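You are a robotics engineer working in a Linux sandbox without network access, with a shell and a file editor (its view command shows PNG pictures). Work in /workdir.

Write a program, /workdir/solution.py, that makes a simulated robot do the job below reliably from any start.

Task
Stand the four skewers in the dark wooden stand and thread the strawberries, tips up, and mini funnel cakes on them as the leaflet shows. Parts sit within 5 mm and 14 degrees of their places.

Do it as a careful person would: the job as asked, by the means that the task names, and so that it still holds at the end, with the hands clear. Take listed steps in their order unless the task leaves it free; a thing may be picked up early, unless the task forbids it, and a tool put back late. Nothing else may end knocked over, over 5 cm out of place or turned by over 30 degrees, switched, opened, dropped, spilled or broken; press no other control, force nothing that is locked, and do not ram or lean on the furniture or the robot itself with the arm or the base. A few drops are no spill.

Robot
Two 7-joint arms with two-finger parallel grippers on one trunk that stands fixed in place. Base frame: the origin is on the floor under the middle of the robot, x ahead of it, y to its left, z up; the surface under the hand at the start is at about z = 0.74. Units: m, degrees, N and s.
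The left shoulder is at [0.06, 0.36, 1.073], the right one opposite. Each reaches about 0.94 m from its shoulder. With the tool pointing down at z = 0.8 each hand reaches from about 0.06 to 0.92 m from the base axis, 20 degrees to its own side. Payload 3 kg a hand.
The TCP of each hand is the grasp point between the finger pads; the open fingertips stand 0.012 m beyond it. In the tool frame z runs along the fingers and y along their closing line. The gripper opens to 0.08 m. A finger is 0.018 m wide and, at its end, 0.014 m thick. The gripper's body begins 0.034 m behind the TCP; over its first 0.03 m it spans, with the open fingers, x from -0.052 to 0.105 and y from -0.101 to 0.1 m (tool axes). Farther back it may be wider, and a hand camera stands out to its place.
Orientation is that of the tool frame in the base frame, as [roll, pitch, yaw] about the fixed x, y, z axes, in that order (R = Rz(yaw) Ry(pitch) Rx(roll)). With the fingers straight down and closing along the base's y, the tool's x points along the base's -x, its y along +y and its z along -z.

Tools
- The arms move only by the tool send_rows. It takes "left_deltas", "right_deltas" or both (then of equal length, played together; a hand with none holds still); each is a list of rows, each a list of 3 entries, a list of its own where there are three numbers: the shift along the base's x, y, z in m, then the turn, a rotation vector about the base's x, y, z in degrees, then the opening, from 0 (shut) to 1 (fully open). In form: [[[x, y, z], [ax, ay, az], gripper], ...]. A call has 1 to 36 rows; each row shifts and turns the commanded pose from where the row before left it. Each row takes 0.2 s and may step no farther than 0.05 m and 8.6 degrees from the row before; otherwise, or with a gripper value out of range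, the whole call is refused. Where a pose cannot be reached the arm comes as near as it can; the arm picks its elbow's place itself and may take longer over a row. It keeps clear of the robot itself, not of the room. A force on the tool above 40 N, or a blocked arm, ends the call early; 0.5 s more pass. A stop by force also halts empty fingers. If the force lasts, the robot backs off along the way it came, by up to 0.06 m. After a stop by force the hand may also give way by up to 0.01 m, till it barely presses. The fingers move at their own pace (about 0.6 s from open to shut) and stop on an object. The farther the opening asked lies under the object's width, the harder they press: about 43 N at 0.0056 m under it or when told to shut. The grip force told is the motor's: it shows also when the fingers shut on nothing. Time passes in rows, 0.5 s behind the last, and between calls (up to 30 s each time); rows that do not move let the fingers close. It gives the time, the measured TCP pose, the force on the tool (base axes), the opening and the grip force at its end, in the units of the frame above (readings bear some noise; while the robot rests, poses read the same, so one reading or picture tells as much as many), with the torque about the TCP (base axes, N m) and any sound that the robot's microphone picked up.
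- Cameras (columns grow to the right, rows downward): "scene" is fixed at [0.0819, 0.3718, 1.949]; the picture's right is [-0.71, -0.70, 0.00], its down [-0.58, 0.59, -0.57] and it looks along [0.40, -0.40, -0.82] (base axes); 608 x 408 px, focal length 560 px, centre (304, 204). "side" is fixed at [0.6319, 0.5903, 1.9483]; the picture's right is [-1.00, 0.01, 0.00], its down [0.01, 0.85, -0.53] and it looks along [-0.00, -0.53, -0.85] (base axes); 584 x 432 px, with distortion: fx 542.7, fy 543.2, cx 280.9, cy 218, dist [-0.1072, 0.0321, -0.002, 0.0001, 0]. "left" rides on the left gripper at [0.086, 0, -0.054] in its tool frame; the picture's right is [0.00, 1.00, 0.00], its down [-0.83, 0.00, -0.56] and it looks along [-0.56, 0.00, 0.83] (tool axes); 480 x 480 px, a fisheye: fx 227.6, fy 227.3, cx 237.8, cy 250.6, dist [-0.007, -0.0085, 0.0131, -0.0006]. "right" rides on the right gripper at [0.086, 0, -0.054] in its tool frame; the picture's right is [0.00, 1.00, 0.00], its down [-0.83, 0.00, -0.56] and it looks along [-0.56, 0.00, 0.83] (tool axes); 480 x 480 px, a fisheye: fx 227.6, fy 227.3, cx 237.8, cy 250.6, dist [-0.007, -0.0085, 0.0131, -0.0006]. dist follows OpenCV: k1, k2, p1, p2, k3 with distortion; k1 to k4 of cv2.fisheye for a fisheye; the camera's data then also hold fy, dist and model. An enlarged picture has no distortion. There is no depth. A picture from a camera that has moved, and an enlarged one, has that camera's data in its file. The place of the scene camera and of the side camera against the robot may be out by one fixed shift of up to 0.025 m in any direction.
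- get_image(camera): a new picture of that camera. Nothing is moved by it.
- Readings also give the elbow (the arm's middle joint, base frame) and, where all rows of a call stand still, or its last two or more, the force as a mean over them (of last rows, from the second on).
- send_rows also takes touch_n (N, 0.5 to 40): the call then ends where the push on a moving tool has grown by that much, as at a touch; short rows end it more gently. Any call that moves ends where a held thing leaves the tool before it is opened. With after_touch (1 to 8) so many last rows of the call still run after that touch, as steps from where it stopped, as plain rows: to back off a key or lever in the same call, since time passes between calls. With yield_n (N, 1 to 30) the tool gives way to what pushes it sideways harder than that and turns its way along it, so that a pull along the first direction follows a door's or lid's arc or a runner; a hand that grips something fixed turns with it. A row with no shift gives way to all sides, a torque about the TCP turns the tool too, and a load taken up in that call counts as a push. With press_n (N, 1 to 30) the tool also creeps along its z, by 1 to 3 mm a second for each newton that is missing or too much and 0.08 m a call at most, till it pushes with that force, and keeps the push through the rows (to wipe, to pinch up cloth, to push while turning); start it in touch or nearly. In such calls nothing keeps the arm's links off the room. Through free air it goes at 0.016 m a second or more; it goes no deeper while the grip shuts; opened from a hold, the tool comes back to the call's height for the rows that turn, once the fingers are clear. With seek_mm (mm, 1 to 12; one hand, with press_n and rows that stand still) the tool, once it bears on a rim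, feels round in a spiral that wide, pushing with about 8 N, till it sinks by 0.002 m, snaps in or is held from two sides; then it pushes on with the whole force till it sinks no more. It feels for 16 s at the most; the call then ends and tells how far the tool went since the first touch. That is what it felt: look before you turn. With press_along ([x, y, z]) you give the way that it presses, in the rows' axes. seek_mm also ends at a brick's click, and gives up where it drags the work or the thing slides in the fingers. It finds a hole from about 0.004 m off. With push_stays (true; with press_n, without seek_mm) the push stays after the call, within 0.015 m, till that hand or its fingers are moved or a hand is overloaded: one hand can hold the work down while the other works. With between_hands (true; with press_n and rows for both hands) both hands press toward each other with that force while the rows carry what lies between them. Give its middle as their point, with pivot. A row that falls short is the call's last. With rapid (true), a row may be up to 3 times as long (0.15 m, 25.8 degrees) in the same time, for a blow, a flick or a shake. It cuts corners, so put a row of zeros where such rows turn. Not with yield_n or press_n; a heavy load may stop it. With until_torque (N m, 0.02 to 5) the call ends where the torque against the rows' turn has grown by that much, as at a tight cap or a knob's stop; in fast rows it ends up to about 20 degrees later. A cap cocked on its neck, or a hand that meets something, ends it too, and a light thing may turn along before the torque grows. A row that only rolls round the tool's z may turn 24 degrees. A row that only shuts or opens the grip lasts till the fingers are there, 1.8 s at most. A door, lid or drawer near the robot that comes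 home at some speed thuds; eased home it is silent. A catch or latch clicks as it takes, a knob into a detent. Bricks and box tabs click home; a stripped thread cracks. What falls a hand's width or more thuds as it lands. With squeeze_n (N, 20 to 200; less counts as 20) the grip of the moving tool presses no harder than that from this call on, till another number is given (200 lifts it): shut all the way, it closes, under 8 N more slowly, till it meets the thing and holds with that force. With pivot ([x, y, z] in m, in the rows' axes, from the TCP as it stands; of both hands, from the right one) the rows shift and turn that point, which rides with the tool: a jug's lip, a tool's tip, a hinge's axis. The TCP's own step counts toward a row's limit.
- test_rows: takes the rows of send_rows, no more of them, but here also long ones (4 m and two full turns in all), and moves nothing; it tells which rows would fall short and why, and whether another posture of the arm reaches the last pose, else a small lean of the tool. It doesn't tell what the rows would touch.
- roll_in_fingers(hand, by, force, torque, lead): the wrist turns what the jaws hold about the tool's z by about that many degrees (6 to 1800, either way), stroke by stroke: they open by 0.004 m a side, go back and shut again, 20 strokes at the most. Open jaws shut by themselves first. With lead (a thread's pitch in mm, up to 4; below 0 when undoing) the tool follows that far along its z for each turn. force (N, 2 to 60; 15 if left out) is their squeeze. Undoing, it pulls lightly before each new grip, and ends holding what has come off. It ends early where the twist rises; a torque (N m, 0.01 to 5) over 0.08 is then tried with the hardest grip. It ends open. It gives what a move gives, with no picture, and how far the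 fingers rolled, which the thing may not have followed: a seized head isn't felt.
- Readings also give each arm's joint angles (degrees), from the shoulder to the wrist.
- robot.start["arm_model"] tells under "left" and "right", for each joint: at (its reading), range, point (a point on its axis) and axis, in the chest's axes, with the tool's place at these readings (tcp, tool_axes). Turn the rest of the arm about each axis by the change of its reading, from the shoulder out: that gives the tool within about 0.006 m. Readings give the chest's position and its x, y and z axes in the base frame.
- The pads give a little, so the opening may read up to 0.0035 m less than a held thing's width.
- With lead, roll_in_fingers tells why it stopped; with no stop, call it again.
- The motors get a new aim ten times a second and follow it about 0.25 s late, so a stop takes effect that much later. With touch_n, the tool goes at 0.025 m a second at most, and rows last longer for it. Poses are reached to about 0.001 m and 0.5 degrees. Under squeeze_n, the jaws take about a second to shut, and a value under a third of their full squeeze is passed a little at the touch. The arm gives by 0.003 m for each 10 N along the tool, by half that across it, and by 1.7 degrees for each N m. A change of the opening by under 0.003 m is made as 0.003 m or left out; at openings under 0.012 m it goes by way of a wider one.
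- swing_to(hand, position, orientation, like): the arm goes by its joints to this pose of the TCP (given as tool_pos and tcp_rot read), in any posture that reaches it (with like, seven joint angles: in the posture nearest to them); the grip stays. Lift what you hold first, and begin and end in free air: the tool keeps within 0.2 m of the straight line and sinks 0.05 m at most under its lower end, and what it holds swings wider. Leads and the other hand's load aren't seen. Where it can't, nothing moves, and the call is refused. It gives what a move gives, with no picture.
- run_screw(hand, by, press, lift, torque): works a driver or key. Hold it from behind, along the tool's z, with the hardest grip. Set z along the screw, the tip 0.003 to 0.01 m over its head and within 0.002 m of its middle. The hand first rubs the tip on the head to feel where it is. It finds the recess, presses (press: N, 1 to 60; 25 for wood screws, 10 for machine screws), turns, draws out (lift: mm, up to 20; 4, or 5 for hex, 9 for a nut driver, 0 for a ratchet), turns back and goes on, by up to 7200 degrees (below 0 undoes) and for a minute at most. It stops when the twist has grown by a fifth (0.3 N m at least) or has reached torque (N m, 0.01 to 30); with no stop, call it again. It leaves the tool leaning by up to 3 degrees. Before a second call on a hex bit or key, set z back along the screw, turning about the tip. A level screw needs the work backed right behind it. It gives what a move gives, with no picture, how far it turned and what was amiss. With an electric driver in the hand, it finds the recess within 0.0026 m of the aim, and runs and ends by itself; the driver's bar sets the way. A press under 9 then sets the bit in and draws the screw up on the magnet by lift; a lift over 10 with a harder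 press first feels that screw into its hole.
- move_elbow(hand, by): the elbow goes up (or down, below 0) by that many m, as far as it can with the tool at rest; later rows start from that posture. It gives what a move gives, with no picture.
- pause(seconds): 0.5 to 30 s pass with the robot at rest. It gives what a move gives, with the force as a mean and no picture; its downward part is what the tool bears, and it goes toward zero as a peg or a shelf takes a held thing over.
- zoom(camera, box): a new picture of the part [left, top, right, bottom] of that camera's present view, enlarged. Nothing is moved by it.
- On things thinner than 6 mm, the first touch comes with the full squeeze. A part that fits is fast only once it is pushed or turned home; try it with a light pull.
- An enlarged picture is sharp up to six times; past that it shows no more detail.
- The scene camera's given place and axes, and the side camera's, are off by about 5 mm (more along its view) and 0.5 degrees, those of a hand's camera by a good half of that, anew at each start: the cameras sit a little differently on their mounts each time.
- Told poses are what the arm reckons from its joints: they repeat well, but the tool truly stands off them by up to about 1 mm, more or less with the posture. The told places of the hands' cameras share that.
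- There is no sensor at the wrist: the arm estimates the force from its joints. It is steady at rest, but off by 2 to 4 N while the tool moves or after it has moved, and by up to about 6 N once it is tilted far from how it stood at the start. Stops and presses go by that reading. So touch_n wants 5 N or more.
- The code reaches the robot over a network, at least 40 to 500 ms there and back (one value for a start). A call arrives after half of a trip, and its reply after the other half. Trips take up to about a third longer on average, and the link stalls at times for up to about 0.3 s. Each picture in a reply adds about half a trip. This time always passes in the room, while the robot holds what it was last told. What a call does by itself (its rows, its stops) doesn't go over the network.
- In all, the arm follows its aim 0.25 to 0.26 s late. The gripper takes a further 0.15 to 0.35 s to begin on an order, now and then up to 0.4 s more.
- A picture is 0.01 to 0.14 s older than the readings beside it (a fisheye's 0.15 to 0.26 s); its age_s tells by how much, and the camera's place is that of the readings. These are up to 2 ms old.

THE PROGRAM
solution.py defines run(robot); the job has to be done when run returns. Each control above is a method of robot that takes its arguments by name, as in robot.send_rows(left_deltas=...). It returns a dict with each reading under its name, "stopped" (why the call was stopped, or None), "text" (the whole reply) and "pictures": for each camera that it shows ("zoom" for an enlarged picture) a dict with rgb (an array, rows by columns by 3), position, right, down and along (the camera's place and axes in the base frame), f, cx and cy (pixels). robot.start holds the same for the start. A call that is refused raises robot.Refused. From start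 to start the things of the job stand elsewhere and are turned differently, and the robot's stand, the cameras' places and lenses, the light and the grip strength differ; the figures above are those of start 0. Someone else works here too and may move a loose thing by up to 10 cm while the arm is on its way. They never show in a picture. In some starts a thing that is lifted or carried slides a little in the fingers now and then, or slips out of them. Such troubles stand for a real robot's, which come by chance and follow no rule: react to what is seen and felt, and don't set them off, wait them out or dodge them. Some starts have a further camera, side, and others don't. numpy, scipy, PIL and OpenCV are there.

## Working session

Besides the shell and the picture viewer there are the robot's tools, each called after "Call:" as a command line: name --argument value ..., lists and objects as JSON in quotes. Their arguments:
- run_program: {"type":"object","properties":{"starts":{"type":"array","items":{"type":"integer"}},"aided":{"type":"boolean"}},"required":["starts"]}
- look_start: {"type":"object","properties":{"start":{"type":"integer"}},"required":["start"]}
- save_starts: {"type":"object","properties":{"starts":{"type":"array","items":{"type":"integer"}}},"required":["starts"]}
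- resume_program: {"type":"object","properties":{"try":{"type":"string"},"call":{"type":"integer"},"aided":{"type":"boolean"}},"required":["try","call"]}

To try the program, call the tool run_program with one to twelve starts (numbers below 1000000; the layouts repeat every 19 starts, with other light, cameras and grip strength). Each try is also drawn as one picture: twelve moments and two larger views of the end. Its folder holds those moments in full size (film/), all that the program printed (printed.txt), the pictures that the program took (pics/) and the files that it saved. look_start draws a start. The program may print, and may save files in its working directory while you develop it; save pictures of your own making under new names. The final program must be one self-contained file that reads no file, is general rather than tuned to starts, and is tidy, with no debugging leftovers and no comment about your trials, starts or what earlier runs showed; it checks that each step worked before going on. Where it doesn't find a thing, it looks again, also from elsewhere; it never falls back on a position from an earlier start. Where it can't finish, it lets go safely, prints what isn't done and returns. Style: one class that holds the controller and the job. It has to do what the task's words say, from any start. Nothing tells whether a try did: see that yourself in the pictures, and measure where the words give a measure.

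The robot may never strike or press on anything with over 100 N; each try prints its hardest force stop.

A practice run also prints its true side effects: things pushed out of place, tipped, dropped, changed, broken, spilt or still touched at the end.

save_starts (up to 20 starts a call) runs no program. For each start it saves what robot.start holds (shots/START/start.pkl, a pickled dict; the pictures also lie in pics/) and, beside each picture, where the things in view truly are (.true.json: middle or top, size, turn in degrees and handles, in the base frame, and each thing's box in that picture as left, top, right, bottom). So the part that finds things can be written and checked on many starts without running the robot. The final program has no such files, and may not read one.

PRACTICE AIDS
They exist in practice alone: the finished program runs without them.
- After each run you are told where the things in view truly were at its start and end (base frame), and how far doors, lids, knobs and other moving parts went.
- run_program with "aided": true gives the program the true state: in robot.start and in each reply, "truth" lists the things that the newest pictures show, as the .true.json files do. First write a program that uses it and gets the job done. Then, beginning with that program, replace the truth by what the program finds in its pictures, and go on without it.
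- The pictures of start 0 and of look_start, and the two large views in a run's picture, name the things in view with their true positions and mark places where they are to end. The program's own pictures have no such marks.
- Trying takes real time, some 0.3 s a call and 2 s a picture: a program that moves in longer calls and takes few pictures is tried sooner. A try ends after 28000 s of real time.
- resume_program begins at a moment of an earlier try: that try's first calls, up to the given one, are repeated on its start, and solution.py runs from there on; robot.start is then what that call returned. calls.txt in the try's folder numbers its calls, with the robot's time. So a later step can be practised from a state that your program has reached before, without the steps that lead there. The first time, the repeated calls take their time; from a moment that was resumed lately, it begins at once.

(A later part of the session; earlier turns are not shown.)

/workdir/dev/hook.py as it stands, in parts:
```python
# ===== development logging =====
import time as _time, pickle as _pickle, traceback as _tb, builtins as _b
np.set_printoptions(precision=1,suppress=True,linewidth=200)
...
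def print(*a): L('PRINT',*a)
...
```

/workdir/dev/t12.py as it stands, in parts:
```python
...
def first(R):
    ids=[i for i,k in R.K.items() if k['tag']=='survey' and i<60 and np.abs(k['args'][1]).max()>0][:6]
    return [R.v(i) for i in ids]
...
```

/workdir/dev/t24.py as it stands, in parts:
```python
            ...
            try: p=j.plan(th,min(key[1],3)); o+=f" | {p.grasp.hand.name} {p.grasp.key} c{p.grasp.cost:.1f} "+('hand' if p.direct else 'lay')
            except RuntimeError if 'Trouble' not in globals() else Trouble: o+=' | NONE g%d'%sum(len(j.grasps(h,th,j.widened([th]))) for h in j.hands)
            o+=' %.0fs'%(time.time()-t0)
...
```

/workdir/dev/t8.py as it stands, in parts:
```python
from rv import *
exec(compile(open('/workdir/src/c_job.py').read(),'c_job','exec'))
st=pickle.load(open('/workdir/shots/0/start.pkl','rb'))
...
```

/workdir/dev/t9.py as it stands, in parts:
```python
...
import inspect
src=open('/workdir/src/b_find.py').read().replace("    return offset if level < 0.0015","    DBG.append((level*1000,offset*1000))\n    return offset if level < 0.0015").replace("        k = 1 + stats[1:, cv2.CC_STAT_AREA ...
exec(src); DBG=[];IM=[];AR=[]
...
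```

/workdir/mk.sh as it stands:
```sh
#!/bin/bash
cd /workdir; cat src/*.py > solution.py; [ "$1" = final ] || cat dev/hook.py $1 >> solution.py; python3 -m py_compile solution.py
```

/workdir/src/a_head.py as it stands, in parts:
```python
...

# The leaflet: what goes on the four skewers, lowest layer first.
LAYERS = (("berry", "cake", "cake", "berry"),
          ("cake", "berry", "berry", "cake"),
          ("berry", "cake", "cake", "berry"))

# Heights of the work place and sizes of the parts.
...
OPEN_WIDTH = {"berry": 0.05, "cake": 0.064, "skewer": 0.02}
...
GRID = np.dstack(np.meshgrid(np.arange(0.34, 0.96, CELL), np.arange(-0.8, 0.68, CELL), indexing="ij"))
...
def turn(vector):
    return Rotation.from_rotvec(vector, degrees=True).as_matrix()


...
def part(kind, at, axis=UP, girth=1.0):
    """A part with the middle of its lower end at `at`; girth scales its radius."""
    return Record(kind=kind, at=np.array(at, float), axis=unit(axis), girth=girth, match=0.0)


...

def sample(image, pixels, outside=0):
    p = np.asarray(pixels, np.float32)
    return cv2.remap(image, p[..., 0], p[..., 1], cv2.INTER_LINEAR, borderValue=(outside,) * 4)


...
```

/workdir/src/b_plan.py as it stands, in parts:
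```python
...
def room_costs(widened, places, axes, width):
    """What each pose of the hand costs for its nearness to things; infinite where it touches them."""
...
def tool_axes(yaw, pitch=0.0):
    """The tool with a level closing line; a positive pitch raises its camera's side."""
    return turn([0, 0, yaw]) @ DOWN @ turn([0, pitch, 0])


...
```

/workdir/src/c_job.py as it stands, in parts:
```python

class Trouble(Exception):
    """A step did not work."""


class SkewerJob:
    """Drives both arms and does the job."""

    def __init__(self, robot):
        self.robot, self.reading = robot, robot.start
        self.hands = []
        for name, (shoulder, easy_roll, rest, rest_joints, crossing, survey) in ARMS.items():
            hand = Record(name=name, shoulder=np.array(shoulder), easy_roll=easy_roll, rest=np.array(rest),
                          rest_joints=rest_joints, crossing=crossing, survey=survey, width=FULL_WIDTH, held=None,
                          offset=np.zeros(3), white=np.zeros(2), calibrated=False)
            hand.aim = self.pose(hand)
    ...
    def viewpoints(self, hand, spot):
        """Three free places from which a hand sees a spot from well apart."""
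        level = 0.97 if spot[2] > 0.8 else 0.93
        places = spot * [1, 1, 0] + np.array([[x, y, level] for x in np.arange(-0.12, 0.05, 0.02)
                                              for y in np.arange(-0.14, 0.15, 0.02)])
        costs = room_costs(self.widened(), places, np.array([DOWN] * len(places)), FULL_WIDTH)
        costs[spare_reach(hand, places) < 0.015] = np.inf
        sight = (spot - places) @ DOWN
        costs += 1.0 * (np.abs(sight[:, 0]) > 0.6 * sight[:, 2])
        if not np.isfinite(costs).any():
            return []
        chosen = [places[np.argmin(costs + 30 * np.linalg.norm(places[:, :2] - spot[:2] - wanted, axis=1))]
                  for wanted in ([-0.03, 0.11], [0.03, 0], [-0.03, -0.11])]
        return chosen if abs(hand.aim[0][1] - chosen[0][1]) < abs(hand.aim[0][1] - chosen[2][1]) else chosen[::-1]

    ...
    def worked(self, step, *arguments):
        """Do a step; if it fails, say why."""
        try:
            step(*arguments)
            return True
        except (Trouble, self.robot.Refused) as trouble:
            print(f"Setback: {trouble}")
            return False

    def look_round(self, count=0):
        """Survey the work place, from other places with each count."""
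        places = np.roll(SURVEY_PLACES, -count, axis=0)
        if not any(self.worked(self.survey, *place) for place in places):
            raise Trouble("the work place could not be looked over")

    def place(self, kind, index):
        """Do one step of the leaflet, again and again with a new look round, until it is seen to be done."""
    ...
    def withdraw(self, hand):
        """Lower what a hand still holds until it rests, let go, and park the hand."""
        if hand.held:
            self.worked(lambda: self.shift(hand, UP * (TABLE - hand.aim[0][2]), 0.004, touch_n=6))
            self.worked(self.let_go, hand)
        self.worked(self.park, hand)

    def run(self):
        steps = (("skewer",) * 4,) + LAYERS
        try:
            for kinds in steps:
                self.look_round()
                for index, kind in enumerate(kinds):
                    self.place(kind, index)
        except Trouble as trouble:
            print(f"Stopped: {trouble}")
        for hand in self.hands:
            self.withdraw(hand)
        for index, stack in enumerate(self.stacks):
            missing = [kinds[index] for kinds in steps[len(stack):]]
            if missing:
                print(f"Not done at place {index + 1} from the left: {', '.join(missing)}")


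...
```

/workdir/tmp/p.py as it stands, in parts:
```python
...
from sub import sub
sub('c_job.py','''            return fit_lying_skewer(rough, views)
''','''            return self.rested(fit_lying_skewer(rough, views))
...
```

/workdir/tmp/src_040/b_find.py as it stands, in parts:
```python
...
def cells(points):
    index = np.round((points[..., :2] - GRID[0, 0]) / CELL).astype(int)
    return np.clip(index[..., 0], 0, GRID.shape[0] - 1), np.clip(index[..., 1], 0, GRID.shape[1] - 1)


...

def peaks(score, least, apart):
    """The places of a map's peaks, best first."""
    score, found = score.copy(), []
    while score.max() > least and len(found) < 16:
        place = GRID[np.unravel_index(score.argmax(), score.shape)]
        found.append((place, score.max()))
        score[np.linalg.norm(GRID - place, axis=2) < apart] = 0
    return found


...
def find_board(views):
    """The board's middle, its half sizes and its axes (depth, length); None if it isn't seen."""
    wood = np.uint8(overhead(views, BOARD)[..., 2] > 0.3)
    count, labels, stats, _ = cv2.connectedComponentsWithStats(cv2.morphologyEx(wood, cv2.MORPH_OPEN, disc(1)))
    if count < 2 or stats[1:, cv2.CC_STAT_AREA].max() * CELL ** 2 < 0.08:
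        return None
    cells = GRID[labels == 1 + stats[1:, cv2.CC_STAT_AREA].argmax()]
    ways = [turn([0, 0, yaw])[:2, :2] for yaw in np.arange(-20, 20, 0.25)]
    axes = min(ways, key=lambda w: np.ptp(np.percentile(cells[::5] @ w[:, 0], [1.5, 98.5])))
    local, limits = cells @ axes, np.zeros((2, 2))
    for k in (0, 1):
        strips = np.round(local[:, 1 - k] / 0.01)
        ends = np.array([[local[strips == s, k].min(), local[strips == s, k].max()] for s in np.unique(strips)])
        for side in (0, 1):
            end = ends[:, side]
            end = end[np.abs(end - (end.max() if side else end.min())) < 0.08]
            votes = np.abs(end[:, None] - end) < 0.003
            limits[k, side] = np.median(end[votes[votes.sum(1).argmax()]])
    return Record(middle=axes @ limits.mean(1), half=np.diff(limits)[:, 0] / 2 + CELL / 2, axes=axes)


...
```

View /workdir/tmp/a.png

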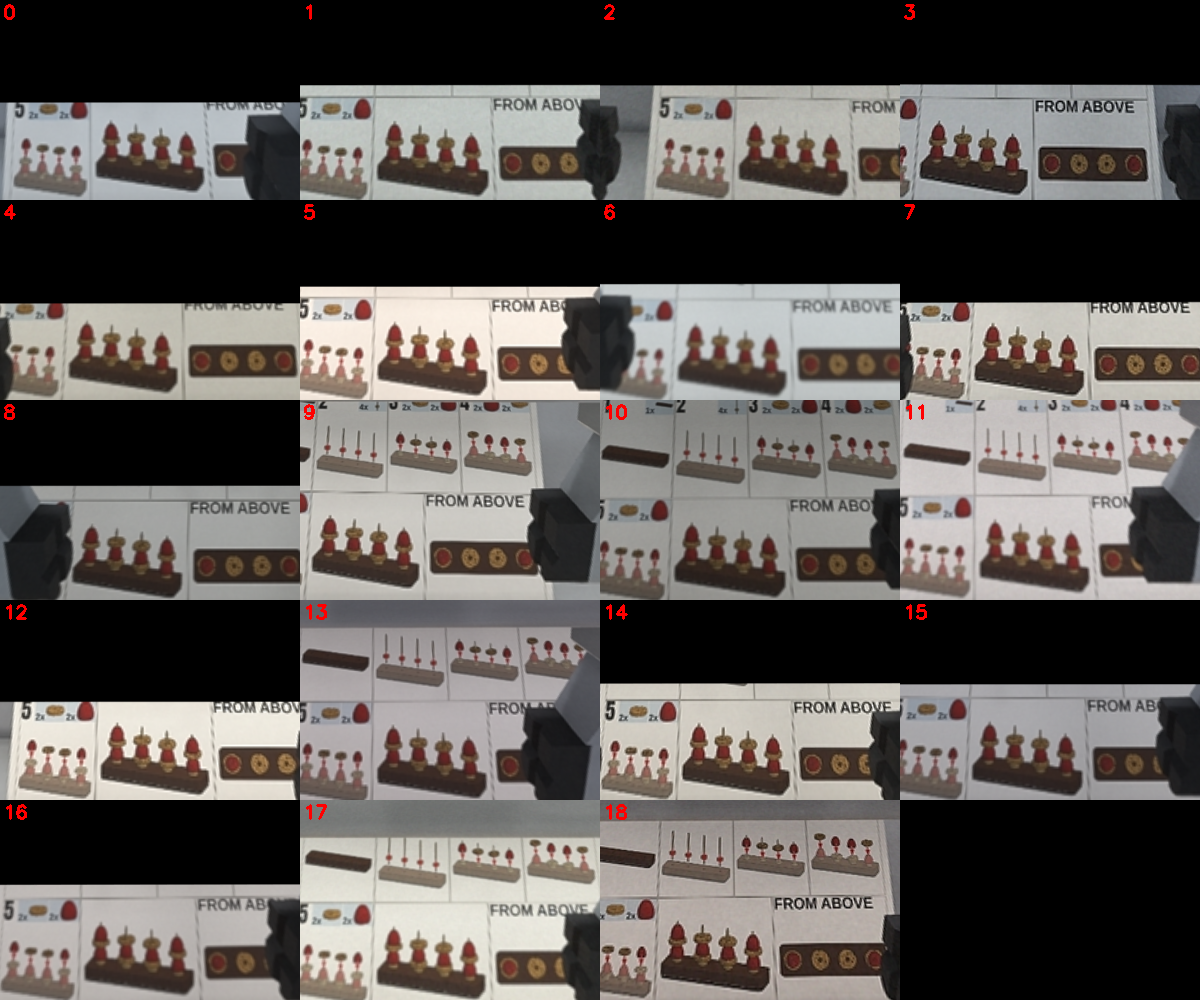

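```bash
cd /workdir; cp -r src tmp/src_041b; python3 - <<'E'
import sys; sys.path.insert(0,'dev'); from sub import sub
sub('c_job.py','''class Trouble(Exception):
    """A step did not work."""


class SkewerJob:
    """Drives both arms and does the job."""
''','''class SkewerJob:
    """Drives both arms and does the job. A step that doesn't work raises RuntimeError and is done anew."""
''')
sub('c_job.py','''        if not np.isfinite(costs).any():
            return []
        chosen''','''        if not np.isfinite(costs).any():
            raise Trouble("there is no free place to look from")
        chosen''')
sub('c_job.py','''        except (Trouble, self.robot.Refused) as trouble:
            print(f"Setback: {trouble}")
''','''        except (RuntimeError, ValueError, IndexError, cv2.error, self.robot.Refused) as trouble:
            print(f"Setback: {trouble}")
''')
sub('c_job.py','''    def run(self):
        steps = (("skewer",) * 4,) + LAYERS
        try:
            for kinds in steps:
                self.look_round()
                for index, kind in enumerate(kinds):
                    self.place(kind, index)
        except Trouble as trouble:
            print(f"Stopped: {trouble}")
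        for hand in self.hands:
            self.withdraw(hand)
        for index, stack in enumerate(self.stacks):
            missing = [kinds[index] for kinds in steps[len(stack):]]
''','''    def follow_leaflet(self):
        for kinds in STEPS:
            self.look_round()
            for index, kind in enumerate(kinds):
                self.place(kind, index)

    def run(self):
        self.worked(self.follow_leaflet)
        for hand in self.hands:
            self.withdraw(hand)
        for index, stack in enumerate(self.stacks):
            missing = [kinds[index] for kinds in STEPS[len(stack):]]
''')
sub('a_head.py','''# The leaflet: what goes on the four skewers, lowest layer first.
LAYERS = (("berry", "cake", "cake", "berry"),
          ("cake", "berry", "berry", "cake"),
          ("berry", "cake", "cake", "berry"))
''','''# The leaflet: what each of its steps puts at the four holes of the stand.
STEPS = (("skewer", "skewer", "skewer", "skewer"),
         ("berry", "cake", "cake", "berry"),
         ("cake", "berry", "berry", "cake"),
         ("berry", "cake", "cake", "berry"))
''')
s=open('src/c_job.py').read().replace('Trouble','RuntimeError'); open('src/c_job.py','w').write(s)
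h=open('dev/hook.py').read()
if 'Trouble=RuntimeError' not in h:
    h=h.replace("import time as _time","Trouble=RuntimeError\nimport time as _time",1); open('dev/hook.py','w').write(h)
E
grep -n LAYERS src/*.py dev/*.py | head; ./mk.sh final; awk 'length>120 {print FNR": "length": "$0}' solution.py; python3 -m pyflakes solution.py 2>&1 | head; python3 - <<'E'
import ast,re
s=open('/workdir/solution.py').read(); t=ast.parse(s)
names=[n.name for n in ast.walk(t) if isinstance(n,ast.FunctionDef)]+[x.id for n in t.body if isinstance(n,ast.Assign) for y in n.targets for x in ast.walk(y) if isinstance(x,ast.Name)]
print([n for n in names if len(re.findall(r'\b'+n+r'\b',s))<2])
for f in ast.walk(t):
    if isinstance(f,ast.FunctionDef):
        st={x.id for x in ast.walk(f) if isinstance(x,ast.Name) and isinstance(x.ctx,ast.Store)}|{a.arg for a in f.args.args}
        ld={x.id for x in ast.walk(f) if isinstance(x,ast.Name) and isinstance(x.ctx,ast.Load)}
        if st-ld-{'_'}: print(f.name,st-ld)
        g={n.name for n in t.body if isinstance(n,ast.FunctionDef)}
        if st&g: print('shadow',f.name,st&g)
E
```

```text
dev/t13.py:6:for kinds in (("skewer",)*4,)+LAYERS[:2]:
dev/t14.py:3:for kinds in (("skewer",)*4,)+LAYERS[:2]:
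dev/t5.py:6:for kinds in (("skewer",)*4,)+LAYERS[:2]:
56: 123: ARMS = {"right": ((0.06, -0.36, 1.073), 45, (0.42, -0.44, 1.08), [-13, -32, 0, 149, 0, 64, -13], 0.32, (-0.5, -0.3, -0.1)),
135: 121:     """Whether two sightings lie so far apart that they are two parts; a lying skewer's collar looks like other parts."""
595: 121:     return [(start[0] + s * (end[0] - start[0]), turn(lean0 + s * (lean1 - lean0)) @ tool_axes(yaw0 + s * (yaw1 - yaw0)))
650: 122:     costs[able] += np.maximum(*(room_costs(widened, p[able], axes[able], OPEN_WIDTH[kind]) for p in (places, drawn_back)))
744: 121:         return [(np.r_[place[:2], level], axes) for place, axes in (hand.aim, goal) if level - place[2] > 0.001] + [goal]
python3.13: No module named pyflakes
['__init__']
shadow sample {'outside'}
shadow peaks {'apart'}
shadow find_board {'cells'}
rows {'self'}
grasps {'self'}
settings {'self'}
```

```bash
cd /workdir; python3 - <<'E'
import sys; sys.path.insert(0,'dev'); from sub import sub
sub('a_head.py','''ARMS = {"right": ((0.06, -0.36, 1.073), 45, (0.42, -0.44, 1.08), [-13, -32, 0, 149, 0, 64, -13], 0.32, (-0.5, -0.3, -0.1)),
        "left": ((0.06, 0.36, 1.073), -45, (0.38, 0.55, 1.08), [-31, -32, 0, 149, 0, 64, -31], 0.22, (0.4, 0.2, 0.0))}
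''','''ARMS = {
    "right": ((0.06, -0.36, 1.073), 45, (0.42, -0.44, 1.08), [-13, -32, 0, 149, 0, 64, -13], 0.32, (-0.5, -0.3, -0.1)),
    "left": ((0.06, 0.36, 1.073), -45, (0.38, 0.55, 1.08), [-31, -32, 0, 149, 0, 64, -31], 0.22, (0.4, 0.2, 0.0)),
}
''')
sub('a_head.py','''"""Whether two sightings lie so far apart that they are two parts; a lying skewer's collar looks like other parts."""''','''"""Whether two sightings are two parts; a lying skewer's collar may look like another part."""''')
sub('a_head.py','''def sample(image, pixels, outside=0):
    p = np.asarray(pixels, np.float32)
    return cv2.remap(image, p[..., 0], p[..., 1], cv2.INTER_LINEAR, borderValue=(outside,) * 4)''','''def sample(image, pixels):
    p = np.asarray(pixels, np.float32)
    return cv2.remap(image, p[..., 0], p[..., 1], cv2.INTER_LINEAR)''')
sub('b_find.py','def peaks(score, least, apart):','def peaks(score, least, spacing):')
sub('b_find.py','axis=2) < apart] = 0','axis=2) < spacing] = 0')
sub('b_find.py','    cells = GRID[labels ==','    places = GRID[labels ==')
sub('b_find.py','np.percentile(cells[::5] @','np.percentile(places[::5] @')
sub('b_find.py','local, limits = cells @ axes','local, limits = places @ axes')
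sub('b_plan.py','''    return [(start[0] + s * (end[0] - start[0]), turn(lean0 + s * (lean1 - lean0)) @ tool_axes(yaw0 + s * (yaw1 - yaw0)))
            for s in np.arange(1, count + 1) / count]''','''    return [(start[0] + s * (end[0] - start[0]),
             turn(lean0 + s * (lean1 - lean0)) @ tool_axes(yaw0 + s * (yaw1 - yaw0)))
            for s in np.arange(1, count + 1) / count]''')
sub('b_plan.py','''    costs[able] += np.maximum(*(room_costs(widened, p[able], axes[able], OPEN_WIDTH[kind]) for p in (places, drawn_back)))
''','''    costs[able] += np.maximum(*(room_costs(widened, p[able], axes[able], OPEN_WIDTH[kind])
                                for p in (places, drawn_back)))
''')
sub('c_job.py','''        return [(np.r_[place[:2], level], axes) for place, axes in (hand.aim, goal) if level - place[2] > 0.001] + [goal]
''','''        raised = [(np.r_[place[:2], level], axes) for place, axes in (hand.aim, goal) if level - place[2] > 0.001]
        return raised + [goal]
''')
E
grep -n "sample(" src/*.py; ./mk.sh final; awk 'length>120 {print FNR": "length": "$0}' solution.py; grep -n -i -E "truth|pickle|open\(|debug|trial|start [0-9]" solution.py; python3 dev/t24.py 2>&1 | tail -8; cp solution.py tmp/sol_042.py
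```

```text
src/a_head.py:170:def sample(image, pixels):
src/a_head.py:231:    line = np.mean([sample(view.image, at[:, None] + (normal[:, None] * s[:, None] + across[:, None] * d)
src/a_head.py:281:                seen = sample(free, at[None])[0] > 0
src/b_find.py:40:        weight = sample(view.free, pixels) * unit(view.at - points)[..., 2] ** 16
src/b_find.py:41:        total = total + sample(blur(np.dstack([view.image, rough]), 0.3 * size), pixels) * weight[..., None]
('039_start4', 3) [761.3 -48.  794.2]  | NONE g0 3s | NONE g0 3s
('040_start35', 0) [644.5 113.8 761.7]  | left (np.float64(0.10400000000000001), 95, 9) c4.2 lay 2s | left (np.float64(0.10400000000000001), 95, 9) c4.2 lay 2s
('040_start35', 3) [644.  114.5 761.6]  | left (np.float64(0.10400000000000001), 95, 9) c5.7 lay 2s | left (np.float64(0.10400000000000001), 95, 9) c5.7 lay 2s
('040_start6', 3) [ 773.2 -276.8  761.6]  | NONE g0 2s | NONE g0 2s
('040_start8', 2) [ 621.1 -312.7  776.1]  | right (np.float64(0.064), -60, 6) c6.4 lay 2s | right (np.float64(0.064), -60, 6) c6.4 lay 2s
('040_start8', 3) [ 537.2 -126.4  762. ]  | left (np.float64(0.094), -95, 8) c5.3 lay 3s | left (np.float64(0.094), -95, 8) c5.3 lay 3s
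```

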